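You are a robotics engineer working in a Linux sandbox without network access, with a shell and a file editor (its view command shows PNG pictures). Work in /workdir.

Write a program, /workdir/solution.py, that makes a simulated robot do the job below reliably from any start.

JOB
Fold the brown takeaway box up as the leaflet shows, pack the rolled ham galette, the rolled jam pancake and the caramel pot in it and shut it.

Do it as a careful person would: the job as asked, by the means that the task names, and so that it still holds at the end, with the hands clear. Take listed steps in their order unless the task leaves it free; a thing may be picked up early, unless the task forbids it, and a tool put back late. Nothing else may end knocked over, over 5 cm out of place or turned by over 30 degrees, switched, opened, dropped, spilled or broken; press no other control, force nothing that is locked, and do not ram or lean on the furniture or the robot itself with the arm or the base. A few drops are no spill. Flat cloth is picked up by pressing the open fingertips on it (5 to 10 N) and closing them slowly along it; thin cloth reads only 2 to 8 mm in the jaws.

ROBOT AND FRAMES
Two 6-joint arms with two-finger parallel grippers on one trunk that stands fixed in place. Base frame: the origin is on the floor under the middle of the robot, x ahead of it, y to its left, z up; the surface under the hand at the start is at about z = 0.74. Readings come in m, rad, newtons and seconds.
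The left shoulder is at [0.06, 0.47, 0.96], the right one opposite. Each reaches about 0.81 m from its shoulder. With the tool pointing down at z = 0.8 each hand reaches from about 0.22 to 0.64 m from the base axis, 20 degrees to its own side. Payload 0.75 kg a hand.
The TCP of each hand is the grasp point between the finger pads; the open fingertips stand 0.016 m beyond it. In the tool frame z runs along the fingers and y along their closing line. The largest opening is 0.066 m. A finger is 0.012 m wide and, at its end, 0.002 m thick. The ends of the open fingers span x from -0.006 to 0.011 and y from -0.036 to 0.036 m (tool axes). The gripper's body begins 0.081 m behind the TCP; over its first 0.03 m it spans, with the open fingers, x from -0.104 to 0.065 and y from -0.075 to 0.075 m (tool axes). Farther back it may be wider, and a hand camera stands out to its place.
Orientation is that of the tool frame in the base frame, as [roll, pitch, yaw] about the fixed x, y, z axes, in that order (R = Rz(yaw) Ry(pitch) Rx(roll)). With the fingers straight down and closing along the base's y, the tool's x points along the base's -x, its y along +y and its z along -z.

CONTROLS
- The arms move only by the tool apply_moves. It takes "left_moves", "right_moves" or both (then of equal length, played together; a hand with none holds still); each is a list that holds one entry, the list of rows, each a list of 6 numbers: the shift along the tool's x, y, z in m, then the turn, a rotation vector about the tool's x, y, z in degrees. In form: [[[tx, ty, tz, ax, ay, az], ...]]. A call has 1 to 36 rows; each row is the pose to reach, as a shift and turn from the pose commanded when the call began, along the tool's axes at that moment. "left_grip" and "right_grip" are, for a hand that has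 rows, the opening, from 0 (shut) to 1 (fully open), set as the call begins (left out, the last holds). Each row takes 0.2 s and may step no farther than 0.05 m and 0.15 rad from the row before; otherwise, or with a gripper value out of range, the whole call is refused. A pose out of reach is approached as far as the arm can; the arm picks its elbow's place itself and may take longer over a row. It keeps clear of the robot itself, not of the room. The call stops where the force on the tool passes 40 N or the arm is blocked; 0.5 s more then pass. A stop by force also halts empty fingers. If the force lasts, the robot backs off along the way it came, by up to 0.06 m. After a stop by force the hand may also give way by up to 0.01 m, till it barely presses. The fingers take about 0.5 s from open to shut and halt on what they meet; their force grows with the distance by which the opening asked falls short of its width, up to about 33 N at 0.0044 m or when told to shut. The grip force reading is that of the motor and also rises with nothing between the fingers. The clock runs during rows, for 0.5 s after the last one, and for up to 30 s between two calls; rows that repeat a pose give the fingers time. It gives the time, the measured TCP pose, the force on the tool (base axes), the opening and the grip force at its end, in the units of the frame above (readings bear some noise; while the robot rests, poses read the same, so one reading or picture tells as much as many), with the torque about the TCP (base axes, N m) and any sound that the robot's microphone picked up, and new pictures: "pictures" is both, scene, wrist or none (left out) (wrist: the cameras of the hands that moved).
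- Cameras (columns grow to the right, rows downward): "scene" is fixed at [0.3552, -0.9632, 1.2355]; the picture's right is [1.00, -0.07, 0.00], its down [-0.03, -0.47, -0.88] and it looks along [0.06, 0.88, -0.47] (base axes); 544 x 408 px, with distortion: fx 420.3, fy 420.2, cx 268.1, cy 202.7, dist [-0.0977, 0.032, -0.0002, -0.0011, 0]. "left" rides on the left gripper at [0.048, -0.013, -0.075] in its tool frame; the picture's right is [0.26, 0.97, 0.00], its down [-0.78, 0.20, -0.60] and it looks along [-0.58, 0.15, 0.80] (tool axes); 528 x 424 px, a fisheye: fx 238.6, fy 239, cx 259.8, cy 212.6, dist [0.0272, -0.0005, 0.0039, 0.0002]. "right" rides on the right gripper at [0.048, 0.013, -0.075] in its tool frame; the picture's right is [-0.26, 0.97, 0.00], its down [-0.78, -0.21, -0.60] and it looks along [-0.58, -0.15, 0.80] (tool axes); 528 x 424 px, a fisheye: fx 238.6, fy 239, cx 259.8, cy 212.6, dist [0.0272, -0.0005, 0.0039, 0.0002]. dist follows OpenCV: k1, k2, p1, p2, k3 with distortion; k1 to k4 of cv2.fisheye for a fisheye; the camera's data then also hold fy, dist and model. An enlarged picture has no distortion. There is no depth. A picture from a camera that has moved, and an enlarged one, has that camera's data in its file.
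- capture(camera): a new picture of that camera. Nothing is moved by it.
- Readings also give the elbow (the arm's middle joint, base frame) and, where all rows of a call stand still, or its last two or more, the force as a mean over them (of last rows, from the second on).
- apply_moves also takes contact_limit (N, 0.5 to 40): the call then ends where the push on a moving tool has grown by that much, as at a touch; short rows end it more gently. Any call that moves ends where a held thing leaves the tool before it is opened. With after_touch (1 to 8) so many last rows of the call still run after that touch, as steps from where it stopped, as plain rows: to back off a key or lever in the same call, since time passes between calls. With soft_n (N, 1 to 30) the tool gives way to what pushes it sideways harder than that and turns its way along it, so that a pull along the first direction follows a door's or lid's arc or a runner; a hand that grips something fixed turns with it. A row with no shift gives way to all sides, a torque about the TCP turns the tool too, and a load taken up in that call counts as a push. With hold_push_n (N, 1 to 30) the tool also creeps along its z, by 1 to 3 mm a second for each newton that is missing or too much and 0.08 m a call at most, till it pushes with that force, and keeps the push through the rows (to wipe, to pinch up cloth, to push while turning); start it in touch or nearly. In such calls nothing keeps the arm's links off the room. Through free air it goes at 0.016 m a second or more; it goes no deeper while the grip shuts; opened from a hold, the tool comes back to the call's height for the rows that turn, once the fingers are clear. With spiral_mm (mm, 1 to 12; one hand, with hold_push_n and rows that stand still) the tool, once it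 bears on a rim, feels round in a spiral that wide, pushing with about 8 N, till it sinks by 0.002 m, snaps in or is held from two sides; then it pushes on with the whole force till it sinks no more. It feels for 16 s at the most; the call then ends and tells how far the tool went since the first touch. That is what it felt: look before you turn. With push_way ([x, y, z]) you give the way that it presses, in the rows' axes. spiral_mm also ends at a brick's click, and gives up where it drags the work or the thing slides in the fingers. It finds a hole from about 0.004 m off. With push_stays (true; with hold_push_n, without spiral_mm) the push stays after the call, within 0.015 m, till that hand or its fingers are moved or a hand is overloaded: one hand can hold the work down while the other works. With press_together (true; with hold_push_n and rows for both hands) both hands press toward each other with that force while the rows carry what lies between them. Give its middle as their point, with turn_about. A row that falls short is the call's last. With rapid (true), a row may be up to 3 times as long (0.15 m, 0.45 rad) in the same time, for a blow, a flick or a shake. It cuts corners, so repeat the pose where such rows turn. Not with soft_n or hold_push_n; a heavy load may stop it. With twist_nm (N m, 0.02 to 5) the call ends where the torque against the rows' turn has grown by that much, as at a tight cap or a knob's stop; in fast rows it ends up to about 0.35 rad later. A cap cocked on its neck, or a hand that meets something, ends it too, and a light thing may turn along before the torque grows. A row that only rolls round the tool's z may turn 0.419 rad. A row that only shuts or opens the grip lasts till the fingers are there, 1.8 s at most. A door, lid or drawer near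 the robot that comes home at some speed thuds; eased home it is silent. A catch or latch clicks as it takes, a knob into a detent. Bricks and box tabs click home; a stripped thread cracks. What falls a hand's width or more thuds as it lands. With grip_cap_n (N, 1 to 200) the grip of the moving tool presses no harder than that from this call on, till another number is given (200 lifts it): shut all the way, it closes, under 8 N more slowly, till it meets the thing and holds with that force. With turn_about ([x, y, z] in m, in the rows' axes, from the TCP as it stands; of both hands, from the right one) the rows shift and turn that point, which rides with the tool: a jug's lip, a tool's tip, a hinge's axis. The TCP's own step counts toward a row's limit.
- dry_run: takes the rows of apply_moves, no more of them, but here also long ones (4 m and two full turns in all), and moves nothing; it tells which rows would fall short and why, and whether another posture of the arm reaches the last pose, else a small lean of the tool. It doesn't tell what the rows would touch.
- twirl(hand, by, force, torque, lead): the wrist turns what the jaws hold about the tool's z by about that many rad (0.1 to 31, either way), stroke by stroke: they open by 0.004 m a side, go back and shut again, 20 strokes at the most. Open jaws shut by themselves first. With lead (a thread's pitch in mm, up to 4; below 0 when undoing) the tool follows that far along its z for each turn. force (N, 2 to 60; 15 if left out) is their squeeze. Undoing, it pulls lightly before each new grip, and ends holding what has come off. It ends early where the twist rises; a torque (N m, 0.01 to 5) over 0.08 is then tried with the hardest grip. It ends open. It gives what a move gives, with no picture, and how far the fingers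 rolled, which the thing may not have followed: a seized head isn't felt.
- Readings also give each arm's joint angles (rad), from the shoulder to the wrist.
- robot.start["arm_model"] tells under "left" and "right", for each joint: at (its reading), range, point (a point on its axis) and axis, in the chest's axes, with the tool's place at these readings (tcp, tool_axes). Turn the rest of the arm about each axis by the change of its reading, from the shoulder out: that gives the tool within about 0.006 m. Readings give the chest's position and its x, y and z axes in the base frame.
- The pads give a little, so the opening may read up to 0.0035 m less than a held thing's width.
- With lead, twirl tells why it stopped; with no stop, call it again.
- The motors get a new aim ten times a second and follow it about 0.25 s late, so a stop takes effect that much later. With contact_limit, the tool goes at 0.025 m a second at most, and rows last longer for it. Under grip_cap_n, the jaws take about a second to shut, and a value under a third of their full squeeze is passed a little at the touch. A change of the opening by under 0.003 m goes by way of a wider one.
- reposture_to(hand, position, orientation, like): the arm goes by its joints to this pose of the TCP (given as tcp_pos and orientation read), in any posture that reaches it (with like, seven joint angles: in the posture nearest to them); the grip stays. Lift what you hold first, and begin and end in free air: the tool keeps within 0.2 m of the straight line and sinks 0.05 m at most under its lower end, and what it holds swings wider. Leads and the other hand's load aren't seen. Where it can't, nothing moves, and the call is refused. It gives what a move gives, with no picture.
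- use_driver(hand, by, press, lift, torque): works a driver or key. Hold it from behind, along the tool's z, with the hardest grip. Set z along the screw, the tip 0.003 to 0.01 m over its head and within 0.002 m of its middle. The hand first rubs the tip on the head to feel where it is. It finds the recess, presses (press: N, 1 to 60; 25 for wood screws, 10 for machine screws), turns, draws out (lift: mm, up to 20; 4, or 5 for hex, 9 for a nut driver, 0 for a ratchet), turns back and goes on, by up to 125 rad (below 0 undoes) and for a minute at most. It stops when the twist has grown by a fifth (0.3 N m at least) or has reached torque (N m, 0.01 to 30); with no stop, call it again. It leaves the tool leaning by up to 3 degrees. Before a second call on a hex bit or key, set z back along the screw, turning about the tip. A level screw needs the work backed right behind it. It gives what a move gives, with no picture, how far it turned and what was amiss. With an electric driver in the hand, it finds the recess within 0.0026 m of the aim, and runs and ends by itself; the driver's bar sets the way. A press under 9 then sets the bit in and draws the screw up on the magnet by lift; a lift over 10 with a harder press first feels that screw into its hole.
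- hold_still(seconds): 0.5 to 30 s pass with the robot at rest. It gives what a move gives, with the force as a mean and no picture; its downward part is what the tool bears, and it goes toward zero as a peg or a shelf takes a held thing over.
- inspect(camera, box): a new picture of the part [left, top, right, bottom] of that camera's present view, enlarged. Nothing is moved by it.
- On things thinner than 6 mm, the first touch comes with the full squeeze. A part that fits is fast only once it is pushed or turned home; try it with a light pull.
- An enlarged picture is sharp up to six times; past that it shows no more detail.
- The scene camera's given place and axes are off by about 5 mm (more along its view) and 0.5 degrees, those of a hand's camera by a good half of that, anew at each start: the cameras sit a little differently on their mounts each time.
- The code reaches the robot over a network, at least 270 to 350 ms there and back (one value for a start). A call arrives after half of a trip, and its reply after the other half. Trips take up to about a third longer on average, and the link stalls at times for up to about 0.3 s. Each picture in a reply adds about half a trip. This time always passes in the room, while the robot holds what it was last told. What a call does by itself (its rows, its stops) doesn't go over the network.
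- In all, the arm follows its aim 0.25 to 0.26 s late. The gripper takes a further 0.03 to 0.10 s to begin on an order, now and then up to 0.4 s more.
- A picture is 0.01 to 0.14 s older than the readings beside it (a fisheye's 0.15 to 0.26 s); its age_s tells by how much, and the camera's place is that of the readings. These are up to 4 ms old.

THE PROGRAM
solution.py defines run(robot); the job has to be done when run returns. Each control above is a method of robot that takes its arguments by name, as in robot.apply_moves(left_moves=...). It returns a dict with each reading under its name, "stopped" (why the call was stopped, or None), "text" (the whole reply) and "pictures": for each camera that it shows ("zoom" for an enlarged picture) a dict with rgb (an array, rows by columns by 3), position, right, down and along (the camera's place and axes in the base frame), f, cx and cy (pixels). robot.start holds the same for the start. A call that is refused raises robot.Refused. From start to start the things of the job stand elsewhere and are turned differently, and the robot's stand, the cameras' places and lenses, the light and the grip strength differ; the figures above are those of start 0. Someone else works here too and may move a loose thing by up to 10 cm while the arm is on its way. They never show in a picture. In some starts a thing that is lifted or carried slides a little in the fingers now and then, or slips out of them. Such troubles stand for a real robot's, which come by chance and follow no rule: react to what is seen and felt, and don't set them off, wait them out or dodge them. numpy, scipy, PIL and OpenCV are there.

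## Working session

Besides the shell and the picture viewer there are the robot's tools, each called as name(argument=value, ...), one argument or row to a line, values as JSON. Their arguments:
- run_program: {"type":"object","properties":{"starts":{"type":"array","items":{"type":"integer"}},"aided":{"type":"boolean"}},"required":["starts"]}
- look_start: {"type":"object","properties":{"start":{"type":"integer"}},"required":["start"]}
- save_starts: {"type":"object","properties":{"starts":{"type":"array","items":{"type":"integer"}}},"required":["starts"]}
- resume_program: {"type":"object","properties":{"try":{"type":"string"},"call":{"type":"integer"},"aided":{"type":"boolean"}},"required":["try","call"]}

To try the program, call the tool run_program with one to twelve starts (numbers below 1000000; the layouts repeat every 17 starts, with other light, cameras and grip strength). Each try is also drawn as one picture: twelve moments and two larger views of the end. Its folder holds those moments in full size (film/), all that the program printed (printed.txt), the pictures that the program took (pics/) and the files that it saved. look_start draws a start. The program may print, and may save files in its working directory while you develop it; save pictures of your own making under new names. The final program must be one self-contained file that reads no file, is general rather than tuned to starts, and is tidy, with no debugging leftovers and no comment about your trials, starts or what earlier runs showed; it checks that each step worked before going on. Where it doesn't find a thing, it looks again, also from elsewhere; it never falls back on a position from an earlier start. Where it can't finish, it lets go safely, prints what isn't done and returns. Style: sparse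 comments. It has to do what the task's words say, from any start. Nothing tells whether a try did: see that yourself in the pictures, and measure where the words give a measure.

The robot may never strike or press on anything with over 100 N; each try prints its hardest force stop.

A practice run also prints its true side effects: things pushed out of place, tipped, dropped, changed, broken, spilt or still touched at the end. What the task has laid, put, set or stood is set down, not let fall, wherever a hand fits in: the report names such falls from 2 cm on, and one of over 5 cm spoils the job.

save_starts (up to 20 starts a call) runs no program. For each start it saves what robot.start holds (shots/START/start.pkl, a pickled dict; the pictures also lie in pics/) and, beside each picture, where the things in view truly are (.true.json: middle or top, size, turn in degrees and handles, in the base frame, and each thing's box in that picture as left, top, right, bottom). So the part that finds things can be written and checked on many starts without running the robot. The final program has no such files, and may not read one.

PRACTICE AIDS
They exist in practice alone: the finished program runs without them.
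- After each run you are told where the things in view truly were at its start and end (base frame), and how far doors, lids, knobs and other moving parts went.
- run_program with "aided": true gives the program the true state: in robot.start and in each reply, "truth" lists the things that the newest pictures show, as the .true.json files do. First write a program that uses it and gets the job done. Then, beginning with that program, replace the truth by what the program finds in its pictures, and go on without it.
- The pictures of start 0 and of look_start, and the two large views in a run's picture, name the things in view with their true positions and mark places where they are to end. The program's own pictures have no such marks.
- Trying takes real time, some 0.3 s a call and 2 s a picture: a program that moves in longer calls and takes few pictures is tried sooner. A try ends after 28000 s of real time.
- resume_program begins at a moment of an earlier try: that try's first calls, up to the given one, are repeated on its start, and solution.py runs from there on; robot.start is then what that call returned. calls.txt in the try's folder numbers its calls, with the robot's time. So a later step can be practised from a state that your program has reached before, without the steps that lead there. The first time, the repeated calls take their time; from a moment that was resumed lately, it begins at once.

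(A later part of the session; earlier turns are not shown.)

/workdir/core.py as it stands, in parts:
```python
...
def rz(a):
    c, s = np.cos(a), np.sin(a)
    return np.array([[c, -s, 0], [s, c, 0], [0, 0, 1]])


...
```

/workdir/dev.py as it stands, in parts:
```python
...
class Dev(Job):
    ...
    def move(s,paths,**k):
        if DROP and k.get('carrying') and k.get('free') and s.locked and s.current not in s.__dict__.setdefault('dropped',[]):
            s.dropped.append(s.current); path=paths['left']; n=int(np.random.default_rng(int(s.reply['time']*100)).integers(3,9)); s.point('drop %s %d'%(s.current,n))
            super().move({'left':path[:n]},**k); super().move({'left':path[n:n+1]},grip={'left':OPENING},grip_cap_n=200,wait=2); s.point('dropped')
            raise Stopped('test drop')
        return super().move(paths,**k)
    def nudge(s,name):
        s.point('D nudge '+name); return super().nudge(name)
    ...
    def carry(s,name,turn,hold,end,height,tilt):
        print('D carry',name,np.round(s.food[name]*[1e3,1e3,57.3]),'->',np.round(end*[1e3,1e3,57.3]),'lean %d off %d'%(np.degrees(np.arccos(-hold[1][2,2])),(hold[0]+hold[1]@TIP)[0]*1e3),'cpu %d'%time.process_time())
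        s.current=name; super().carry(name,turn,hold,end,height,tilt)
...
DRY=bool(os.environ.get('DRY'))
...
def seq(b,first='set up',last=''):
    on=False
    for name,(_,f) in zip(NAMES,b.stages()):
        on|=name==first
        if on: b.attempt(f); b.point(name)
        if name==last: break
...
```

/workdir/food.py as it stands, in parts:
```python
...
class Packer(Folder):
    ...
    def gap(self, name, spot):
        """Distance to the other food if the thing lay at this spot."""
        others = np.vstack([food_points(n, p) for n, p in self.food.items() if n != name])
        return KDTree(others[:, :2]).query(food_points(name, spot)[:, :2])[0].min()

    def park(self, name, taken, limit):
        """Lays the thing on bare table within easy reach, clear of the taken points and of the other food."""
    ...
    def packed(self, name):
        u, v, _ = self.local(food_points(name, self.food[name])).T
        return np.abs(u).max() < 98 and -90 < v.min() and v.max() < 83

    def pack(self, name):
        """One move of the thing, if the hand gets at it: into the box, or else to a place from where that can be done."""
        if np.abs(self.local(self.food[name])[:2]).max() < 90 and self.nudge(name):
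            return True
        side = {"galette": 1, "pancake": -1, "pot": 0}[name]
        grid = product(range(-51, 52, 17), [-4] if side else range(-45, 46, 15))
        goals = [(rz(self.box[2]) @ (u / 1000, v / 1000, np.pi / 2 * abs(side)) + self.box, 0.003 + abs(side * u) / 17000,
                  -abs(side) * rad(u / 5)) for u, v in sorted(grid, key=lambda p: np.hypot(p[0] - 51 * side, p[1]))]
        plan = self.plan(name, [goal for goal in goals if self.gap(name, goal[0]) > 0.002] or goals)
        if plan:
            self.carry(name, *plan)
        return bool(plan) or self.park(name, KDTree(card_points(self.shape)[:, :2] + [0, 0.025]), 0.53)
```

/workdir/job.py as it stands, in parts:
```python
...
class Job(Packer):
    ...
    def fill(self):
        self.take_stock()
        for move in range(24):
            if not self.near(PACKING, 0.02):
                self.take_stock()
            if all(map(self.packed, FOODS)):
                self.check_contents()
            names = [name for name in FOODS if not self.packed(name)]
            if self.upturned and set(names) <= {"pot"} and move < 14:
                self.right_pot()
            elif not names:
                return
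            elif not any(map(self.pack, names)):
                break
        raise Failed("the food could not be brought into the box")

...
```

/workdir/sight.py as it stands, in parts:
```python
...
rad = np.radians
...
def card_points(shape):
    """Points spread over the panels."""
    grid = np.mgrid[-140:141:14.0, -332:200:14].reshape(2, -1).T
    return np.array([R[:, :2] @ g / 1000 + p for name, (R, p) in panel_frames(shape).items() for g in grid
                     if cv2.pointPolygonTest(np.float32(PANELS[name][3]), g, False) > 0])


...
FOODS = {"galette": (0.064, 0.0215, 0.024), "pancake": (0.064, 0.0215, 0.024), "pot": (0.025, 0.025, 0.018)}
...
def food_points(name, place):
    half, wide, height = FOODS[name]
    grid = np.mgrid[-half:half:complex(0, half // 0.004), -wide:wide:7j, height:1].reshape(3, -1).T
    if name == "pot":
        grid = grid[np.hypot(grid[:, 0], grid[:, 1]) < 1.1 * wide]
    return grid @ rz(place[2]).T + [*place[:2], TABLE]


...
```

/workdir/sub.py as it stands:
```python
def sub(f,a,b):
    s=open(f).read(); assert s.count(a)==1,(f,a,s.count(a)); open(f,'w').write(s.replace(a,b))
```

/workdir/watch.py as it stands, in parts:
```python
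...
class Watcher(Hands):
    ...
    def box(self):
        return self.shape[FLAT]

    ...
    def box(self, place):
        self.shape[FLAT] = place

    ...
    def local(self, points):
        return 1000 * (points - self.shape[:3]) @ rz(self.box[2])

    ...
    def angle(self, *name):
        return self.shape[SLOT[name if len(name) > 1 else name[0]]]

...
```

resume_program(
  try="092_start110",
  call=364,
  aided=true,
)

```text
start 110: the program ran to its end; ended at 963 s after 78 calls; force stops 0; side effects: none; picture: runs/095_start110/film.png
truly, at the start (base frame, m): brown takeaway box middle [0.369, -0.197, 0.741], turned -162.0 degrees; rolled ham galette middle [0.509, 0.205, 0.752], turned 160.0 degrees; brown takeaway box inside top [0.37, -0.199, 0.743], turned -162.0 degrees; rolled jam pancake middle [0.381, 0.094, 0.752], turned 74.0 degrees; caramel pot middle [0.289, 0.093, 0.749], turned -62.0 degrees; brown takeaway box back wall middle [0.404, -0.303, 0.741], turned to -0.0 degrees (shut 90.0, open 0.0); brown takeaway box left side middle [0.484, -0.16, 0.741], turned to 0.0 degrees (shut 90.0, open 0.0); brown takeaway box left back ear middle [0.518, -0.265, 0.741], turned to 0.0 degrees (shut 90.0, open 0.0); brown takeaway box front wall middle [0.335, -0.092, 0.741], turned to -0.0 degrees (shut 90.0, open 0.0); brown takeaway box right side middle [0.255, -0.235, 0.741], turned to 0.0 degrees (shut 90.0, open 0.0); brown takeaway box left front ear middle [0.45, -0.055, 0.741], turned to -0.0 degrees (shut 90.0, open 0.0); brown takeaway box wall top middle [0.326, -0.064, 0.741], turned to -0.0 degrees (shut 90.0, open 0.0); brown takeaway box right back ear middle [0.289, -0.339, 0.741], turned to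 0.0 degrees (shut 90.0, open 0.0); brown takeaway box lid middle [0.436, -0.403, 0.741], turned to 0.0 degrees (shut 90.0, open 0.0); brown takeaway box inner wall middle [0.317, -0.036, 0.741], turned to -0.0 degrees (shut 90.0, open 0.0); brown takeaway box left lid wing middle [0.542, -0.372, 0.741], turned to 0.0 degrees (shut 90.0, open 0.0)
truly, at the end (base frame, m): brown takeaway box middle [0.373, -0.036, 0.741], turned 178.0 degrees; rolled ham galette middle [0.414, -0.038, 0.755], turned -90.0 degrees; brown takeaway box inside top [0.373, -0.038, 0.743], turned 178.0 degrees; rolled jam pancake middle [0.323, -0.036, 0.755], turned -92.0 degrees; caramel pot middle [0.37, -0.058, 0.76], turned -60.0 degrees; brown takeaway box lid flap middle [0.363, -0.299, 0.878], turned to 52.8 degrees (shut 90.0, open 0.0); brown takeaway box wall top middle [0.376, 0.045, 0.795], turned to 88.7 degrees (shut 90.0, open 0.0); brown takeaway box right side middle [0.279, -0.032, 0.768], turned to 89.1 degrees (shut 90.0, open 0.0); brown takeaway box right back ear middle [0.305, -0.114, 0.768], turned to 89.8 degrees (shut 90.0, open 0.0); brown takeaway box inner wall middle [0.376, 0.041, 0.769], turned to 90.5 degrees (shut 90.0, open 0.0); brown takeaway box lid middle [0.366, -0.231, 0.813], turned to 0.3 degrees (shut 90.0, open 0.0); brown takeaway box front wall middle [0.376, 0.048, 0.768], turned to 89.5 degrees (shut 90.0, open 0.0); brown takeaway box left lid wing middle [0.454, -0.226, 0.832], turned to 94.4 degrees (shut 90.0, open 0.0); brown takeaway box right front ear middle [0.311, 0.048, 0.768], turned to 89.6 degrees (shut 90.0, open 0.0); brown takeaway box right lid wing middle [0.279, -0.219, 0.832], turned to 95.8 degrees (shut 90.0, open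 0.0); brown takeaway box left back ear middle [0.435, -0.119, 0.768], turned to 89.6 degrees (shut 90.0, open 0.0)
truly, parts that move: brown takeaway box back wall turns from 90 (shut) to 0 (open) degrees: -0 at the start, -0.5 to 87.6 on the way, 32.6 at the end; brown takeaway box left side turns from 90 (shut) to 0 (open) degrees: 0 at the start, 0 to 136.9 on the way, 89.1 at the end; brown takeaway box left back ear turns from 90 (shut) to 0 (open) degrees: 0 at the start, -3.9 to 172 on the way, 89.6 at the end; brown takeaway box front wall turns from 90 (shut) to 0 (open) degrees: -0 at the start, -0 to 90.6 on the way, 89.5 at the end; brown takeaway box right side turns from 90 (shut) to 0 (open) degrees: 0 at the start, 0 to 129.4 on the way, 89.1 at the end; brown takeaway box left front ear turns from 90 (shut) to 0 (open) degrees: -0 at the start, -3.9 to 132.1 on the way, 89.6 at the end; brown takeaway box wall top turns from 90 (shut) to 0 (open) degrees: -0 at the start, -0 to 97.3 on the way, 88.7 at the end; brown takeaway box right back ear turns from 90 (shut) to 0 (open) degrees: 0 at the start, -1.5 to 172 on the way, 89.8 at the end
```

```bash
cd /workdir; cat runs/09[345]*/out.txt | grep -v '!!\|^S' | cut -c1-150 | head -90
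```

```text
092_start102
L360 B28 @365 -25 0 e 0 0 -0.0  
FF360-363 [  8 -35  50] [ 0 -1 -1] [ 1 -1  0] .
=363 D nudge galette
F370 galette true [390 -19 755 106   0] uv [24.  6.] err 2 -1 0 False
D carry pancake [381. 210.  69.] -> [314. -30.  90.] lean 7 off 0 cpu 3
F373 pancake true [381 211 752  70   0] uv [ 17. 236.] err 1 1 0 True
L382  @365 -25 0 e 0 -0 0.1 196 0.86 {'EBn': (77, 90)}
F388 pancake true [316 -33 755  91   0] uv [-50.  -8.] err 0 0 0 True
D carry pot [281. 256.   0.] -> [366. -41. 180.] lean 24 off -2 cpu 5
F391 pot true [280 257 749  -9   0] uv [-84. 283.] err 0 0 0 True
L400  @365 -25 0 e 0 -0 0.1  {'EBn': (77, 90)}
F406 pot true [363 -45 761 -37  28] uv [ -3. -20.] err 3 -1 0 False
L409  @365 -25 1 e -0 -0 -0.2  {'EBn': (77, 90)}
F410 galette true [397 -17 755 110   0] uv [31.  8.] err 5 0 7 False
F411 pancake true [316 -33 755  91   0] uv [-50.  -7.] err 1 0 0 True
F412 pot true [363 -45 761 -37  28] uv [ -3. -20.] err 1 -3 0 False
=412 fill
092_start106
FF383-386 [  3 -10   1] [ 0 -1 -2] [-1  0  0] .
D carry pancake [261. 172.  96.] -> [314. -29.  90.] lean 0 off 0 cpu 3
F389 pancake true [261 173 752  98 180] uv [-102.  199.] err 0 2 0 True
F404 pancake true [315 -32 755  88 180] uv [-50.  -7.] err 0 2 1 True
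D carry pot [371. 121.   0.] -> [365. -25. 180.] lean 15 off -1 cpu 5
F408 pot true [372 120 749  74   0] uv [  8. 145.] err 0 0 0 True
F423 pot true [367 -24 752  74   0] uv [2. 1.] err 0 0 0 True
F427 galette true [414 -28 755 -91   0] uv [49. -4.] err 3 -1 0 True
F428 pancake true [315 -32 755  88 180] uv [-50.  -6.] err 0 -1 1 True
F429 pot true [367 -24 752  74   0] uv [2. 1.] err 1 -1 0 True
=429 fill
092_start110
L371 B32 @366 -35 -1 e -0 1 -0.3 313 0.79 
FF371-382 [3 0 1] [-4  1 -2] [3 0 0] .
D carry galette [467.  69.   0.] -> [401. -40.  88.] lean 0 off 30 cpu 11
F385 galette true [465  70 752 179   0] uv [ 96. 107.] err -3 -1 0 True
F400 galette true [401 -40 755 -94   0] uv [34. -1.] err 0 -2 0 True
D carry pancake [411. 118. 177.] -> [316. -38.  88.] lean 7 off 0 cpu 12
F403 pancake true [415 117 752  -1   0] uv [ 42. 156.] err 2 1 -2 True
L412  @367 -37 -2 e -1 1 -0.3 198 0.80 
F418 pancake true [317 -38 755 -92   0] uv [-50.  -2.] err 0 -1 -1 True
D carry pot [373. 210.   0.] -> [366. -51. 178.] lean 24 off -2 cpu 14
F421 pot true [370 210 749 -62   0] uv [ -5. 248.] err 1 0 0 True
F436 pot true [364 -60 760 -60  25] uv [ -2. -22.] err -3 0 0 True
L439  @366 -37 -2 e -0 1 -0.1  {'Wn': (114, 96)}
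F440 galette true [408 -40 755 -90   0] uv [41. -0.] err 2 -1 -3 True
F441 pancake true [317 -38 755 -92   0] uv [-50.  -2.] err 0 0 -1 True
F442 pot true [364 -60 760 -60  25] uv [ -2. -22.] err -1 -1 0 True
=442 fill
```

```bash
cd /workdir && cat > /tmp/e.py <<'E'
import sys; sys.path.insert(0,'/workdir')
from sub import sub
s=open('food.py').read(); a=s.index('    def pack(self')
s=s[:a]+'''    def astray(self, name):
        """Whether the thing lies in the middle of the box, where the pot is still to go."""
        return not self.packed("pot") and np.abs(self.local(food_points(name, self.food[name]))[:, 0]).min() < 16

    def pack(self, name):
        """One move of the thing, if the hand gets at it: into the box, or else to a place from where that can be done."""
        on_rim = not self.packed(name) and np.abs(self.local(self.food[name])[:2]).max() < 90
        if on_rim and self.nudge(name):
            return True
        if name == "pot":
            spots = sorted(product(range(-51, 52, 17), range(-45, 46, 15), [0]), key=np.linalg.norm)
        else:
            spots = [(u if name == "galette" else -u, -4, 1) for u in (51, 34, -51, 17, -34, 0)]
        goals = [(rz(self.box[2]) @ (u / 1000, v / 1000, np.pi / 2 * roll) + self.box, 0.003 + roll * abs(u) / 17000,
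                  -roll * rad(u / 5)) for u, v, roll in spots]
        free = [goal for goal in goals if self.gap(name, goal[0]) > (0.002 if name == "pot" else 0.006)]
        plan = self.plan(name, free or goals)
        if plan:
            self.carry(name, *plan)
        return bool(plan) or self.park(name, KDTree(card_points(self.shape)[:, :2] + [0, 0.025]), 0.53)
'''
open('food.py','w').write(s)
sub('job.py','''            names = [name for name in FOODS if not self.packed(name)]
''','''            names = [name for name in FOODS if not self.packed(name) or move < 10 and self.astray(name)]
''')
E
python3 /tmp/e.py; cat > exp.py <<'E'
MARK=(); DROP=not DRY
def go(b):
    seq(b); print("D lid",b.angle("back"),b.angle("lid"),b.clicks)
E
sed -i 's/integers(3,9)/integers(5,10)/' dev.py; sh mk.sh "[12]" | tail -5; mkdir -p bak/c12; cp core.py sight.py watch.py steps.py food.py job.py dev.py bak/c12/
```

```text
D carry galette [520. 210. 270.] -> [416. -34. 450.] lean 24 off -2 cpu 3
D carry pancake [425. 163. -98.] -> [314. -34.  90.] lean 7 off 0 cpu 3
D carry pot [340. 240. 300.] -> [365. -30. 540.] lean 15 off -1 cpu 3
D lid 90.0 90.0 0
D time 920
```

run_program(
  starts=[105,108,112,113,114,115,116,117],
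  aided=true,
)

```text
start 105: the program ran to its end; ended at 1080 s after 494 calls; force stops 0; side effects: crepe box right side is still touched; rolled ham galette was let fall 3 cm into its place; picture: runs/096_start105/film.png
truly, at the start (base frame, m): brown takeaway box middle [0.35, -0.248, 0.741], turned 138.0 degrees; rolled ham galette middle [0.489, 0.06, 0.752], turned 113.0 degrees; brown takeaway box inside top [0.348, -0.249, 0.743], turned 138.0 degrees; rolled jam pancake middle [0.266, 0.092, 0.752], turned -5.0 degrees; caramel pot middle [0.335, 0.002, 0.749], turned -179.0 degrees; brown takeaway box left side middle [0.439, -0.329, 0.741], turned to -0.0 degrees (shut 90.0, open 0.0); brown takeaway box left back ear middle [0.365, -0.41, 0.741], turned to 0.0 degrees (shut 90.0, open 0.0); brown takeaway box left front ear middle [0.513, -0.247, 0.741], turned to -0.0 degrees (shut 90.0, open 0.0); brown takeaway box back wall middle [0.275, -0.33, 0.741], turned to -0.0 degrees (shut 90.0, open 0.0); brown takeaway box right front ear middle [0.334, -0.085, 0.741], turned to -0.0 degrees (shut 90.0, open 0.0); brown takeaway box front wall middle [0.424, -0.166, 0.741], turned to -0.0 degrees (shut 90.0, open 0.0); brown takeaway box wall top middle [0.444, -0.144, 0.741], turned to -0.0 degrees (shut 90.0, open 0.0); brown takeaway box left lid wing middle [0.284, -0.485, 0.741], turned to 0.0 degrees (shut 90.0, open 0.0); brown takeaway box inner wall middle [0.464, -0.122, 0.741], turned to -0.0 degrees (shut 90.0, open 0.0); brown takeaway box lid middle [0.204, -0.408, 0.741], turned to -0.0 degrees (shut 90.0, open 0.0); box leaflet middle [0.721, -0.338, 0.873], turned -94.0 degrees
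truly, at the end (base frame, m): brown takeaway box middle [0.405, -0.057, 0.741], turned 96.0 degrees; rolled ham galette middle [0.466, -0.044, 0.765], turned 96.0 degrees; brown takeaway box inside top [0.403, -0.057, 0.743], turned 96.0 degrees; rolled jam pancake middle [0.418, 0.215, 0.752], turned 0.0 degrees; caramel pot middle [0.552, 0.245, 0.749], turned -180.0 degrees; brown takeaway box right back ear middle [0.318, 0.0, 0.768], turned to 89.2 degrees (shut 90.0, open 0.0); brown takeaway box right side middle [0.396, 0.037, 0.768], turned to 89.3 degrees (shut 90.0, open 0.0); brown takeaway box back wall middle [0.299, -0.067, 0.756], turned to 33.3 degrees (shut 90.0, open 0.0); brown takeaway box right front ear middle [0.479, 0.016, 0.768], turned to 89.6 degrees (shut 90.0, open 0.0); brown takeaway box right lid wing middle [0.212, 0.013, 0.834], turned to 93.2 degrees (shut 90.0, open 0.0); brown takeaway box inner wall middle [0.482, -0.049, 0.769], turned to 94.4 degrees (shut 90.0, open 0.0); brown takeaway box wall top middle [0.486, -0.049, 0.795], turned to 84.8 degrees (shut 90.0, open 0.0); brown takeaway box front wall middle [0.489, -0.049, 0.768], turned to 89.5 degrees (shut 90.0, open 0.0); brown takeaway box left back ear middle [0.33, -0.13, 0.768], turned to 88.1 degrees (shut 90.0, open 0.0); brown takeaway box lid middle [0.212, -0.076, 0.815], turned to 0.8 degrees (shut 90.0, open 0.0); brown takeaway box left side middle [0.414, -0.151, 0.768], turned to 89.2 degrees (shut 90.0, open 0.0)
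truly, parts that move: brown takeaway box left side turns from 90 (shut) to 0 (open) degrees: -0 at the start, -0 to 135.6 on the way, 89.2 at the end; brown takeaway box left back ear turns from 90 (shut) to 0 (open) degrees: 0 at the start, -2.2 to 172 on the way, 88.1 at the end; brown takeaway box left front ear turns from 90 (shut) to 0 (open) degrees: -0 at the start, -1.8 to 131 on the way, 89.6 at the end; brown takeaway box back wall turns from 90 (shut) to 0 (open) degrees: -0 at the start, -0.9 to 87.4 on the way, 33.3 at the end; brown takeaway box right front ear turns from 90 (shut) to 0 (open) degrees: -0 at the start, -0 to 163 on the way, 89.6 at the end; brown takeaway box front wall turns from 90 (shut) to 0 (open) degrees: -0 at the start, -0 to 90.6 on the way, 89.5 at the end; brown takeaway box wall top turns from 90 (shut) to 0 (open) degrees: -0 at the start, -0 to 97.3 on the way, 84.8 at the end; brown takeaway box left lid wing turns from 90 (shut) to 0 (open) degrees: 0 at the start, -1.6 to 172 on the way, 93.4 at the end

start 108: the program ran to its end; ended at 1243 s after 560 calls; force stops 0; side effects: rolled jam pancake was let fall 2 cm into its place; picture: runs/096_start108/film.png
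truly, at the start (base frame, m): brown takeaway box middle [0.387, -0.067, 0.741], turned -161.0 degrees; rolled ham galette middle [0.697, 0.179, 0.752], turned -130.0 degrees; brown takeaway box inside top [0.387, -0.069, 0.743], turned -161.0 degrees; rolled jam pancake middle [0.376, 0.236, 0.752], turned -68.0 degrees; caramel pot middle [0.525, 0.143, 0.749], turned 10.0 degrees; brown takeaway box right side middle [0.273, -0.107, 0.741], turned to 0.0 degrees (shut 90.0, open 0.0); brown takeaway box right back ear middle [0.309, -0.211, 0.741], turned to 0.0 degrees (shut 90.0, open 0.0); brown takeaway box back wall middle [0.423, -0.172, 0.741], turned to -0.0 degrees (shut 90.0, open 0.0); brown takeaway box inner wall middle [0.331, 0.093, 0.741], turned to -0.0 degrees (shut 90.0, open 0.0); brown takeaway box wall top middle [0.34, 0.066, 0.741], turned to -0.0 degrees (shut 90.0, open 0.0); brown takeaway box right front ear middle [0.237, -0.003, 0.741], turned to -0.0 degrees (shut 90.0, open 0.0); brown takeaway box front wall middle [0.35, 0.038, 0.741], turned to -0.0 degrees (shut 90.0, open 0.0); brown takeaway box left front ear middle [0.464, 0.077, 0.741], turned to -0.0 degrees (shut 90.0, open 0.0); brown takeaway box left side middle [0.501, -0.027, 0.741], turned to 0.0 degrees (shut 90.0, open 0.0); brown takeaway box right lid wing middle [0.355, -0.311, 0.741], turned to 0.0 degrees (shut 90.0, open 0.0); brown takeaway box lid middle [0.458, -0.271, 0.741], turned to 0.0 degrees (shut 90.0, open 0.0)
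truly, at the end (base frame, m): brown takeaway box right front ear middle [0.314, 0.044, 0.768], turned to 89.6 degrees (shut 90.0, open 0.0); brown takeaway box wall top middle [0.379, 0.046, 0.795], turned to 88.0 degrees (shut 90.0, open 0.0); brown takeaway box right lid wing middle [0.291, -0.04, 0.771], turned to 88.1 degrees (shut 90.0, open 0.0); brown takeaway box right side middle [0.287, -0.037, 0.768], turned to 89.5 degrees (shut 90.0, open 0.0); brown takeaway box lid middle [0.381, -0.04, 0.791], turned to 92.6 degrees (shut 90.0, open 0.0); brown takeaway box inner wall middle [0.379, 0.042, 0.769], turned to 91.2 degrees (shut 90.0, open 0.0); brown takeaway box lid flap middle [0.379, 0.038, 0.766], turned to 87.5 degrees (shut 90.0, open 0.0); brown takeaway box front wall middle [0.379, 0.049, 0.768], turned to 89.5 degrees (shut 90.0, open 0.0); brown takeaway box right back ear middle [0.318, -0.118, 0.768], turned to 89.6 degrees (shut 90.0, open 0.0); brown takeaway box back wall middle [0.383, -0.119, 0.768], turned to 89.7 degrees (shut 90.0, open 0.0); brown takeaway box left side middle [0.475, -0.033, 0.768], turned to 89.5 degrees (shut 90.0, open 0.0); box leaflet middle [0.742, -0.185, 0.873], turned -96.0 degrees
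truly, parts that move: brown takeaway box right side turns from 90 (shut) to 0 (open) degrees: 0 at the start, 0 to 130.5 on the way, 89.5 at the end; brown takeaway box right back ear turns from 90 (shut) to 0 (open) degrees: 0 at the start, -0.2 to 172 on the way, 89.6 at the end; brown takeaway box back wall turns from 90 (shut) to 0 (open) degrees: -0 at the start, -0.4 to 90.5 on the way, 89.7 at the end; brown takeaway box inner wall turns from 90 (shut) to 0 (open) degrees: -0 at the start, -0 to 109.8 on the way, 91.2 at the end; brown takeaway box wall top turns from 90 (shut) to 0 (open) degrees: -0 at the start, -0 to 96.4 on the way, 88 at the end; brown takeaway box right front ear turns from 90 (shut) to 0 (open) degrees: -0 at the start, -0 to 163.7 on the way, 89.6 at the end; brown takeaway box front wall turns from 90 (shut) to 0 (open) degrees: -0 at the start, -0 to 90.6 on the way, 89.5 at the end; brown takeaway box left front ear turns from 90 (shut) to 0 (open) degrees: -0 at the start, -1.3 to 135.1 on the way, 89.6 at the end

start 112: the program ran to its end; ended at 1188 s after 562 calls; force stops 0; side effects: none; picture: runs/096_start112/film.png
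truly, at the start (base frame, m): brown takeaway box middle [0.398, -0.173, 0.741], turned -157.0 degrees; rolled ham galette middle [0.543, 0.2, 0.752], turned 7.0 degrees; brown takeaway box inside top [0.398, -0.174, 0.743], turned -157.0 degrees; rolled jam pancake middle [0.383, 0.099, 0.752], turned 67.0 degrees; caramel pot middle [0.288, 0.238, 0.749], turned -166.0 degrees; brown takeaway box right side middle [0.286, -0.219, 0.741], turned to 0.0 degrees (shut 90.0, open 0.0); brown takeaway box right front ear middle [0.244, -0.117, 0.741], turned to -0.0 degrees (shut 90.0, open 0.0); brown takeaway box inner wall middle [0.333, -0.015, 0.741], turned to -0.0 degrees (shut 90.0, open 0.0); brown takeaway box front wall middle [0.355, -0.07, 0.741], turned to -0.0 degrees (shut 90.0, open 0.0); brown takeaway box wall top middle [0.344, -0.043, 0.741], turned to -0.0 degrees (shut 90.0, open 0.0); brown takeaway box right back ear middle [0.328, -0.32, 0.741], turned to 0.0 degrees (shut 90.0, open 0.0); brown takeaway box left front ear middle [0.467, -0.025, 0.741], turned to -0.0 degrees (shut 90.0, open 0.0); brown takeaway box back wall middle [0.44, -0.275, 0.741], turned to -0.0 degrees (shut 90.0, open 0.0); brown takeaway box left side middle [0.509, -0.126, 0.741], turned to 0.0 degrees (shut 90.0, open 0.0); brown takeaway box left back ear middle [0.551, -0.228, 0.741], turned to 0.0 degrees (shut 90.0, open 0.0); brown takeaway box right lid wing middle [0.38, -0.418, 0.741], turned to 0.0 degrees (shut 90.0, open 0.0)
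truly, at the end (base frame, m): brown takeaway box middle [0.37, -0.032, 0.741], turned 180.0 degrees; brown takeaway box wall top middle [0.37, 0.049, 0.795], turned to 88.6 degrees (shut 90.0, open 0.0); brown takeaway box right front ear middle [0.305, 0.049, 0.768], turned to 89.6 degrees (shut 90.0, open 0.0); brown takeaway box lid middle [0.37, -0.037, 0.791], turned to 93.0 degrees (shut 90.0, open 0.0); brown takeaway box right lid wing middle [0.282, -0.035, 0.771], turned to 95.3 degrees (shut 90.0, open 0.0); brown takeaway box right side middle [0.276, -0.032, 0.768], turned to 89.5 degrees (shut 90.0, open 0.0); brown takeaway box inner wall middle [0.37, 0.045, 0.769], turned to 90.6 degrees (shut 90.0, open 0.0); brown takeaway box lid flap middle [0.37, 0.042, 0.766], turned to 87.1 degrees (shut 90.0, open 0.0); brown takeaway box front wall middle [0.37, 0.052, 0.768], turned to 89.5 degrees (shut 90.0, open 0.0); brown takeaway box right back ear middle [0.305, -0.113, 0.768], turned to 89.6 degrees (shut 90.0, open 0.0); brown takeaway box back wall middle [0.37, -0.116, 0.768], turned to 89.4 degrees (shut 90.0, open 0.0); brown takeaway box left side middle [0.464, -0.032, 0.768], turned to 89.5 degrees (shut 90.0, open 0.0); box leaflet middle [0.711, -0.214, 0.873], turned -86.0 degrees
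truly, parts that move: brown takeaway box right side turns from 90 (shut) to 0 (open) degrees: 0 at the start, 0 to 132 on the way, 89.5 at the end; brown takeaway box right front ear turns from 90 (shut) to 0 (open) degrees: -0 at the start, -0 to 160.9 on the way, 89.6 at the end; brown takeaway box inner wall turns from 90 (shut) to 0 (open) degrees: -0 at the start, -0 to 108.9 on the way, 90.6 at the end; brown takeaway box front wall turns from 90 (shut) to 0 (open) degrees: -0 at the start, -0 to 90.6 on the way, 89.5 at the end; brown takeaway box wall top turns from 90 (shut) to 0 (open) degrees: -0 at the start, -0 to 96.7 on the way, 88.6 at the end; brown takeaway box right back ear turns from 90 (shut) to 0 (open) degrees: 0 at the start, -1.8 to 172 on the way, 89.6 at the end; brown takeaway box left front ear turns from 90 (shut) to 0 (open) degrees: -0 at the start, -3.6 to 133.8 on the way, 89.6 at the end; brown takeaway box back wall turns from 90 (shut) to 0 (open) degrees: -0 at the start, -0.6 to 90.5 on the way, 89.4 at the end

start 113: the program ran to its end; ended at 1112 s after 509 calls; force stops 0; side effects: order caramel was dropped, not set down; rolled ham galette was let fall 2 cm into its place; caramel pot was let fall 5 cm into its place; picture: runs/096_start113/film.png
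truly, at the start (base frame, m): brown takeaway box middle [0.433, -0.241, 0.741], turned -167.0 degrees; rolled ham galette middle [0.552, 0.102, 0.752], turned 109.0 degrees; brown takeaway box inside top [0.433, -0.242, 0.743], turned -167.0 degrees; rolled jam pancake middle [0.366, 0.132, 0.752], turned -30.0 degrees; caramel pot middle [0.419, 0.031, 0.749], turned -15.0 degrees; brown takeaway box front wall middle [0.408, -0.133, 0.741], turned to -0.0 degrees (shut 90.0, open 0.0); brown takeaway box wall top middle [0.401, -0.104, 0.741], turned to -0.0 degrees (shut 90.0, open 0.0); brown takeaway box right front ear middle [0.291, -0.16, 0.741], turned to -0.0 degrees (shut 90.0, open 0.0); brown takeaway box right side middle [0.315, -0.268, 0.741], turned to 0.0 degrees (shut 90.0, open 0.0); brown takeaway box inner wall middle [0.395, -0.075, 0.741], turned to -0.0 degrees (shut 90.0, open 0.0); brown takeaway box left front ear middle [0.526, -0.107, 0.741], turned to -0.0 degrees (shut 90.0, open 0.0); brown takeaway box left side middle [0.55, -0.214, 0.741], turned to 0.0 degrees (shut 90.0, open 0.0); brown takeaway box back wall middle [0.457, -0.349, 0.741], turned to -0.0 degrees (shut 90.0, open 0.0); brown takeaway box right back ear middle [0.34, -0.375, 0.741], turned to 0.0 degrees (shut 90.0, open 0.0); brown takeaway box left back ear middle [0.575, -0.321, 0.741], turned to 0.0 degrees (shut 90.0, open 0.0); brown takeaway box lid middle [0.481, -0.452, 0.741], turned to 0.0 degrees (shut 90.0, open 0.0)
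truly, at the end (base frame, m): brown takeaway box middle [0.373, -0.03, 0.741], turned 179.0 degrees; brown takeaway box wall top middle [0.374, 0.051, 0.795], turned to 88.7 degrees (shut 90.0, open 0.0); brown takeaway box right front ear middle [0.309, 0.052, 0.768], turned to 89.6 degrees (shut 90.0, open 0.0); brown takeaway box lid middle [0.373, -0.035, 0.792], turned to 92.2 degrees (shut 90.0, open 0.0); brown takeaway box right lid wing middle [0.285, -0.031, 0.771], turned to 94.1 degrees (shut 90.0, open 0.0); brown takeaway box right side middle [0.278, -0.029, 0.768], turned to 89.5 degrees (shut 90.0, open 0.0); brown takeaway box inner wall middle [0.373, 0.048, 0.769], turned to 91.8 degrees (shut 90.0, open 0.0); brown takeaway box lid flap middle [0.373, 0.045, 0.767], turned to 86.5 degrees (shut 90.0, open 0.0); brown takeaway box front wall middle [0.374, 0.055, 0.768], turned to 89.5 degrees (shut 90.0, open 0.0); brown takeaway box right back ear middle [0.307, -0.11, 0.768], turned to 89.6 degrees (shut 90.0, open 0.0); brown takeaway box back wall middle [0.372, -0.114, 0.768], turned to 89.9 degrees (shut 90.0, open 0.0); brown takeaway box left side middle [0.467, -0.031, 0.768], turned to 89.5 degrees (shut 90.0, open 0.0); box leaflet middle [0.785, -0.213, 0.873], turned -101.0 degrees
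truly, parts that move: brown takeaway box front wall turns from 90 (shut) to 0 (open) degrees: -0 at the start, -0 to 90.6 on the way, 89.5 at the end; brown takeaway box wall top turns from 90 (shut) to 0 (open) degrees: -0 at the start, -0 to 97.2 on the way, 88.7 at the end; brown takeaway box right front ear turns from 90 (shut) to 0 (open) degrees: -0 at the start, -0 to 164.1 on the way, 89.6 at the end; brown takeaway box right side turns from 90 (shut) to 0 (open) degrees: 0 at the start, 0 to 129.5 on the way, 89.5 at the end; brown takeaway box inner wall turns from 90 (shut) to 0 (open) degrees: -0 at the start, -0 to 108.9 on the way, 91.8 at the end; brown takeaway box left front ear turns from 90 (shut) to 0 (open) degrees: -0 at the start, -4.5 to 132.5 on the way, 89.6 at the end; brown takeaway box left side turns from 90 (shut) to 0 (open) degrees: 0 at the start, -0.2 to 137.3 on the way, 89.5 at the end; brown takeaway box back wall turns from 90 (shut) to 0 (open) degrees: -0 at the start, -0.4 to 90.5 on the way, 89.9 at the end

start 114: the program ran to its end; ended at 819 s after 364 calls; force stops 0; side effects: rolled ham galette was let fall 4 cm into its place; picture: runs/096_start114/film.png
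truly, at the start (base frame, m): brown takeaway box middle [0.4, -0.122, 0.741], turned 179.0 degrees; rolled ham galette middle [0.539, 0.118, 0.752], turned 26.0 degrees; brown takeaway box inside top [0.4, -0.124, 0.743], turned 179.0 degrees; rolled jam pancake middle [0.425, 0.163, 0.752], turned -98.0 degrees; caramel pot middle [0.336, 0.225, 0.749], turned 149.0 degrees; brown takeaway box inner wall middle [0.402, 0.048, 0.741], turned to -0.0 degrees (shut 90.0, open 0.0); brown takeaway box right side middle [0.279, -0.12, 0.741], turned to 0.0 degrees (shut 90.0, open 0.0); brown takeaway box wall top middle [0.402, 0.019, 0.741], turned to -0.0 degrees (shut 90.0, open 0.0); brown takeaway box right front ear middle [0.281, -0.01, 0.741], turned to -0.0 degrees (shut 90.0, open 0.0); brown takeaway box front wall middle [0.401, -0.011, 0.741], turned to -0.0 degrees (shut 90.0, open 0.0); brown takeaway box right back ear middle [0.278, -0.23, 0.741], turned to 0.0 degrees (shut 90.0, open 0.0); brown takeaway box back wall middle [0.398, -0.233, 0.741], turned to -0.0 degrees (shut 90.0, open 0.0); brown takeaway box left front ear middle [0.522, -0.014, 0.741], turned to -0.0 degrees (shut 90.0, open 0.0); brown takeaway box right lid wing middle [0.286, -0.34, 0.741], turned to 0.0 degrees (shut 90.0, open 0.0); brown takeaway box left side middle [0.52, -0.124, 0.741], turned to 0.0 degrees (shut 90.0, open 0.0); brown takeaway box lid middle [0.396, -0.338, 0.741], turned to 0.0 degrees (shut 90.0, open 0.0)
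truly, at the end (base frame, m): brown takeaway box middle [0.368, -0.033, 0.741], turned -179.0 degrees; rolled ham galette middle [0.421, -0.015, 0.781], turned 87.0 degrees; brown takeaway box inside top [0.368, -0.034, 0.743], turned -179.0 degrees; rolled jam pancake middle [0.425, 0.163, 0.752], turned -98.0 degrees; caramel pot middle [0.337, 0.238, 0.749], turned 149.0 degrees; brown takeaway box left back ear middle [0.434, -0.112, 0.768], turned to 90.1 degrees (shut 90.0, open 0.0); brown takeaway box left side middle [0.462, -0.031, 0.768], turned to 89.6 degrees (shut 90.0, open 0.0); brown takeaway box lid flap middle [0.373, -0.298, 0.875], turned to 53.6 degrees (shut 90.0, open 0.0); brown takeaway box left lid wing middle [0.46, -0.219, 0.831], turned to 93.5 degrees (shut 90.0, open 0.0); brown takeaway box back wall middle [0.37, -0.139, 0.756], turned to 32.5 degrees (shut 90.0, open 0.0); brown takeaway box lid middle [0.372, -0.229, 0.812], turned to -0.8 degrees (shut 90.0, open 0.0); brown takeaway box right back ear middle [0.305, -0.115, 0.768], turned to 89.8 degrees (shut 90.0, open 0.0); brown takeaway box wall top middle [0.366, 0.048, 0.794], turned to 91.8 degrees (shut 90.0, open 0.0); brown takeaway box right lid wing middle [0.283, -0.223, 0.831], turned to 93.6 degrees (shut 90.0, open 0.0); brown takeaway box inner wall middle [0.366, 0.045, 0.768], turned to 87.4 degrees (shut 90.0, open 0.0); brown takeaway box right side middle [0.274, -0.034, 0.768], turned to 89.6 degrees (shut 90.0, open 0.0)
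truly, parts that move: brown takeaway box inner wall turns from 90 (shut) to 0 (open) degrees: -0 at the start, -0 to 110.1 on the way, 87.4 at the end; brown takeaway box right side turns from 90 (shut) to 0 (open) degrees: 0 at the start, 0 to 132.8 on the way, 89.6 at the end; brown takeaway box wall top turns from 90 (shut) to 0 (open) degrees: -0 at the start, -0 to 95.9 on the way, 91.8 at the end; brown takeaway box right front ear turns from 90 (shut) to 0 (open) degrees: -0 at the start, -0 to 164 on the way, 89.6 at the end; brown takeaway box front wall turns from 90 (shut) to 0 (open) degrees: -0 at the start, -0 to 90.7 on the way, 89.5 at the end; brown takeaway box right back ear turns from 90 (shut) to 0 (open) degrees: 0 at the start, -1.6 to 172 on the way, 89.8 at the end; brown takeaway box back wall turns from 90 (shut) to 0 (open) degrees: -0 at the start, -0.5 to 32.5 on the way, 32.5 at the end; brown takeaway box left front ear turns from 90 (shut) to 0 (open) degrees: -0 at the start, -1.2 to 136.1 on the way, 89.6 at the end
solution.py:28: RuntimeWarning: invalid value encountered in divide
  return v / np.linalg.norm(v)

start 115: the program ran to its end; ended at 1092 s after 524 calls; force stops 1, the hardest at 40 N; side effects: none; picture: runs/096_start115/film.png
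truly, at the start (base frame, m): brown takeaway box middle [0.373, -0.208, 0.741], turned 153.0 degrees; rolled ham galette middle [0.498, 0.215, 0.752], turned -104.0 degrees; brown takeaway box inside top [0.372, -0.21, 0.743], turned 153.0 degrees; rolled jam pancake middle [0.41, 0.116, 0.752], turned 101.0 degrees; caramel pot middle [0.257, 0.077, 0.749], turned 108.0 degrees; brown takeaway box back wall middle [0.323, -0.307, 0.741], turned to -0.0 degrees (shut 90.0, open 0.0); brown takeaway box left side middle [0.481, -0.263, 0.741], turned to 0.0 degrees (shut 90.0, open 0.0); brown takeaway box left back ear middle [0.431, -0.361, 0.741], turned to 0.0 degrees (shut 90.0, open 0.0); brown takeaway box front wall middle [0.423, -0.109, 0.741], turned to -0.0 degrees (shut 90.0, open 0.0); brown takeaway box right side middle [0.265, -0.154, 0.741], turned to 0.0 degrees (shut 90.0, open 0.0); brown takeaway box right back ear middle [0.216, -0.252, 0.741], turned to 0.0 degrees (shut 90.0, open 0.0); brown takeaway box lid middle [0.275, -0.401, 0.741], turned to -0.0 degrees (shut 90.0, open 0.0); brown takeaway box left front ear middle [0.53, -0.164, 0.741], turned to -0.0 degrees (shut 90.0, open 0.0); brown takeaway box left lid wing middle [0.372, -0.454, 0.741], turned to 0.0 degrees (shut 90.0, open 0.0); brown takeaway box wall top middle [0.436, -0.083, 0.741], turned to -0.0 degrees (shut 90.0, open 0.0); brown takeaway box inner wall middle [0.45, -0.056, 0.741], turned to -0.0 degrees (shut 90.0, open 0.0)
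truly, at the end (base frame, m): brown takeaway box wall top middle [0.377, 0.053, 0.795], turned to 90.0 degrees (shut 90.0, open 0.0); brown takeaway box right lid wing middle [0.288, -0.031, 0.771], turned to 93.7 degrees (shut 90.0, open 0.0); brown takeaway box lid middle [0.377, -0.033, 0.791], turned to 92.8 degrees (shut 90.0, open 0.0); brown takeaway box right side middle [0.282, -0.028, 0.768], turned to 89.5 degrees (shut 90.0, open 0.0); brown takeaway box inner wall middle [0.377, 0.05, 0.768], turned to 90.3 degrees (shut 90.0, open 0.0); brown takeaway box lid flap middle [0.377, 0.046, 0.766], turned to 86.0 degrees (shut 90.0, open 0.0); brown takeaway box front wall middle [0.377, 0.056, 0.768], turned to 89.5 degrees (shut 90.0, open 0.0); brown takeaway box right back ear middle [0.311, -0.109, 0.768], turned to 89.6 degrees (shut 90.0, open 0.0); brown takeaway box back wall middle [0.376, -0.112, 0.768], turned to 89.5 degrees (shut 90.0, open 0.0); brown takeaway box left side middle [0.471, -0.028, 0.768], turned to 89.5 degrees (shut 90.0, open 0.0); box leaflet middle [0.709, -0.145, 0.873], turned -86.0 degrees
truly, parts that move: brown takeaway box back wall turns from 90 (shut) to 0 (open) degrees: -0 at the start, -0.5 to 90.5 on the way, 89.5 at the end; brown takeaway box left side turns from 90 (shut) to 0 (open) degrees: 0 at the start, 0 to 135.4 on the way, 89.5 at the end; brown takeaway box left back ear turns from 90 (shut) to 0 (open) degrees: 0 at the start, -1.9 to 172 on the way, 89.6 at the end; brown takeaway box front wall turns from 90 (shut) to 0 (open) degrees: -0 at the start, -0 to 90.6 on the way, 89.5 at the end; brown takeaway box right side turns from 90 (shut) to 0 (open) degrees: 0 at the start, 0 to 135.4 on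 the way, 89.5 at the end; brown takeaway box right back ear turns from 90 (shut) to 0 (open) degrees: 0 at the start, -2 to 172 on the way, 89.6 at the end; brown takeaway box lid turns from 90 (shut) to 0 (open) degrees: -0 at the start, -1.6 to 92.8 on the way, 92.8 at the end; brown takeaway box left front ear turns from 90 (shut) to 0 (open) degrees: -0 at the start, -1.6 to 133.9 on the way, 89.6 at the end

start 116: the program ran to its end; ended at 1070 s after 506 calls; force stops 0; side effects: rolled ham galette was let fall 3 cm into its place; rolled jam pancake was let fall 3 cm into its place; picture: runs/096_start116/film.png
truly, at the start (base frame, m): brown takeaway box middle [0.296, -0.055, 0.741], turned 151.0 degrees; rolled ham galette middle [0.538, 0.074, 0.752], turned 13.0 degrees; brown takeaway box inside top [0.295, -0.056, 0.743], turned 151.0 degrees; rolled jam pancake middle [0.407, 0.245, 0.752], turned 66.0 degrees; caramel pot middle [0.242, 0.202, 0.749], turned 41.0 degrees; brown takeaway box left side middle [0.402, -0.112, 0.741], turned to -0.0 degrees (shut 90.0, open 0.0); brown takeaway box front wall middle [0.349, 0.043, 0.741], turned to -0.0 degrees (shut 90.0, open 0.0); brown takeaway box left front ear middle [0.455, -0.015, 0.741], turned to -0.0 degrees (shut 90.0, open 0.0); brown takeaway box back wall middle [0.243, -0.152, 0.741], turned to -0.0 degrees (shut 90.0, open 0.0); brown takeaway box left back ear middle [0.349, -0.209, 0.741], turned to 0.0 degrees (shut 90.0, open 0.0); brown takeaway box wall top middle [0.363, 0.069, 0.741], turned to -0.0 degrees (shut 90.0, open 0.0); brown takeaway box inner wall middle [0.378, 0.095, 0.741], turned to -0.0 degrees (shut 90.0, open 0.0); brown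 takeaway box right side middle [0.19, 0.003, 0.741], turned to 0.0 degrees (shut 90.0, open 0.0); brown takeaway box right front ear middle [0.243, 0.1, 0.741], turned to -0.0 degrees (shut 90.0, open 0.0); brown takeaway box right back ear middle [0.138, -0.094, 0.741], turned to 0.0 degrees (shut 90.0, open 0.0); brown takeaway box lid middle [0.193, -0.244, 0.741], turned to 0.0 degrees (shut 90.0, open 0.0)
truly, at the end (base frame, m): brown takeaway box wall top middle [0.367, 0.054, 0.795], turned to 87.0 degrees (shut 90.0, open 0.0); brown takeaway box right front ear middle [0.303, 0.052, 0.768], turned to 89.6 degrees (shut 90.0, open 0.0); brown takeaway box right lid wing middle [0.281, -0.032, 0.771], turned to 92.3 degrees (shut 90.0, open 0.0); brown takeaway box lid middle [0.37, -0.032, 0.791], turned to 92.4 degrees (shut 90.0, open 0.0); brown takeaway box right side middle [0.275, -0.03, 0.768], turned to 89.5 degrees (shut 90.0, open 0.0); brown takeaway box inner wall middle [0.368, 0.05, 0.769], turned to 92.3 degrees (shut 90.0, open 0.0); brown takeaway box lid flap middle [0.368, 0.046, 0.766], turned to 87.8 degrees (shut 90.0, open 0.0); brown takeaway box front wall middle [0.367, 0.057, 0.768], turned to 89.5 degrees (shut 90.0, open 0.0); brown takeaway box right back ear middle [0.307, -0.11, 0.768], turned to 89.6 degrees (shut 90.0, open 0.0); brown takeaway box back wall middle [0.372, -0.111, 0.768], turned to 90.0 degrees (shut 90.0, open 0.0); brown takeaway box left side middle [0.464, -0.025, 0.768], turned to 89.5 degrees (shut 90.0, open 0.0); box leaflet middle [0.673, -0.232, 0.873], turned -96.0 degrees
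truly, parts that move: brown takeaway box left side turns from 90 (shut) to 0 (open) degrees: -0 at the start, -0.1 to 137.6 on the way, 89.5 at the end; brown takeaway box front wall turns from 90 (shut) to 0 (open) degrees: -0 at the start, -0 to 90.6 on the way, 89.5 at the end; brown takeaway box left front ear turns from 90 (shut) to 0 (open) degrees: -0 at the start, -4.9 to 133.6 on the way, 89.6 at the end; brown takeaway box back wall turns from 90 (shut) to 0 (open) degrees: -0 at the start, -0.4 to 90.5 on the way, 90 at the end; brown takeaway box left back ear turns from 90 (shut) to 0 (open) degrees: 0 at the start, -4.9 to 172 on the way, 89.6 at the end; brown takeaway box wall top turns from 90 (shut) to 0 (open) degrees: -0 at the start, -0 to 97.2 on the way, 87 at the end; brown takeaway box inner wall turns from 90 (shut) to 0 (open) degrees: -0 at the start, -0 to 108.8 on the way, 92.3 at the end; brown takeaway box right side turns from 90 (shut) to 0 (open) degrees: 0 at the start, 0 to 130.5 on the way, 89.5 at the end

start 117: the program ran to its end; ended at 1139 s after 527 calls; force stops 0; side effects: none; picture: runs/096_start117/film.png
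truly, at the start (base frame, m): brown takeaway box middle [0.35, -0.109, 0.741], turned 148.0 degrees; rolled ham galette middle [0.511, 0.106, 0.752], turned 90.0 degrees; brown takeaway box inside top [0.349, -0.11, 0.743], turned 148.0 degrees; rolled jam pancake middle [0.283, 0.174, 0.752], turned 41.0 degrees; caramel pot middle [0.327, 0.317, 0.749], turned 96.0 degrees; brown takeaway box right side middle [0.247, -0.045, 0.741], turned to 0.0 degrees (shut 90.0, open 0.0); brown takeaway box right back ear middle [0.19, -0.139, 0.741], turned to 0.0 degrees (shut 90.0, open 0.0); brown takeaway box right front ear middle [0.305, 0.048, 0.741], turned to -0.0 degrees (shut 90.0, open 0.0); brown takeaway box back wall middle [0.292, -0.203, 0.741], turned to -0.0 degrees (shut 90.0, open 0.0); brown takeaway box front wall middle [0.408, -0.015, 0.741], turned to -0.0 degrees (shut 90.0, open 0.0); brown takeaway box wall top middle [0.424, 0.011, 0.741], turned to -0.0 degrees (shut 90.0, open 0.0); brown takeaway box inner wall middle [0.439, 0.036, 0.741], turned to -0.0 degrees (shut 90.0, open 0.0); brown takeaway box left side middle [0.453, -0.172, 0.741], turned to 0.0 degrees (shut 90.0, open 0.0); brown takeaway box right lid wing middle [0.141, -0.238, 0.741], turned to 0.0 degrees (shut 90.0, open 0.0); brown takeaway box lid middle [0.236, -0.293, 0.741], turned to 0.0 degrees (shut 90.0, open 0.0); brown takeaway box left back ear middle [0.395, -0.266, 0.741], turned to 0.0 degrees (shut 90.0, open 0.0)
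truly, at the end (base frame, m): brown takeaway box middle [0.372, -0.034, 0.741], turned 179.0 degrees; brown takeaway box wall top middle [0.373, 0.047, 0.795], turned to 89.8 degrees (shut 90.0, open 0.0); brown takeaway box right front ear middle [0.308, 0.048, 0.768], turned to 89.6 degrees (shut 90.0, open 0.0); brown takeaway box right lid wing middle [0.283, -0.035, 0.771], turned to 93.3 degrees (shut 90.0, open 0.0); brown takeaway box lid middle [0.372, -0.039, 0.791], turned to 92.2 degrees (shut 90.0, open 0.0); brown takeaway box right side middle [0.277, -0.033, 0.768], turned to 89.5 degrees (shut 90.0, open 0.0); brown takeaway box inner wall middle [0.373, 0.043, 0.768], turned to 90.6 degrees (shut 90.0, open 0.0); brown takeaway box lid flap middle [0.373, 0.04, 0.766], turned to 86.6 degrees (shut 90.0, open 0.0); brown takeaway box front wall middle [0.373, 0.05, 0.768], turned to 89.5 degrees (shut 90.0, open 0.0); brown takeaway box right back ear middle [0.305, -0.114, 0.768], turned to 89.6 degrees (shut 90.0, open 0.0); brown takeaway box back wall middle [0.37, -0.119, 0.768], turned to 90.0 degrees (shut 90.0, open 0.0); brown takeaway box left side middle [0.466, -0.036, 0.768], turned to 89.5 degrees (shut 90.0, open 0.0); box leaflet middle [0.682, -0.212, 0.873], turned -92.0 degrees
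truly, parts that move: brown takeaway box right side turns from 90 (shut) to 0 (open) degrees: 0 at the start, 0 to 133.2 on the way, 89.5 at the end; brown takeaway box right back ear turns from 90 (shut) to 0 (open) degrees: 0 at the start, -1.9 to 172 on the way, 89.6 at the end; brown takeaway box right front ear turns from 90 (shut) to 0 (open) degrees: -0 at the start, -0 to 161.2 on the way, 89.6 at the end; brown takeaway box back wall turns from 90 (shut) to 0 (open) degrees: -0 at the start, -1.1 to 90.5 on the way, 90 at the end; brown takeaway box front wall turns from 90 (shut) to 0 (open) degrees: -0 at the start, -0 to 90.6 on the way, 89.5 at the end; brown takeaway box wall top turns from 90 (shut) to 0 (open) degrees: -0 at the start, -0 to 96.7 on the way, 89.8 at the end; brown takeaway box inner wall turns from 90 (shut) to 0 (open) degrees: -0 at the start, -0 to 109.8 on the way, 90.6 at the end; brown takeaway box left side turns from 90 (shut) to 0 (open) degrees: 0 at the start, -0.1 to 136.5 on the way, 89.5 at the end
```

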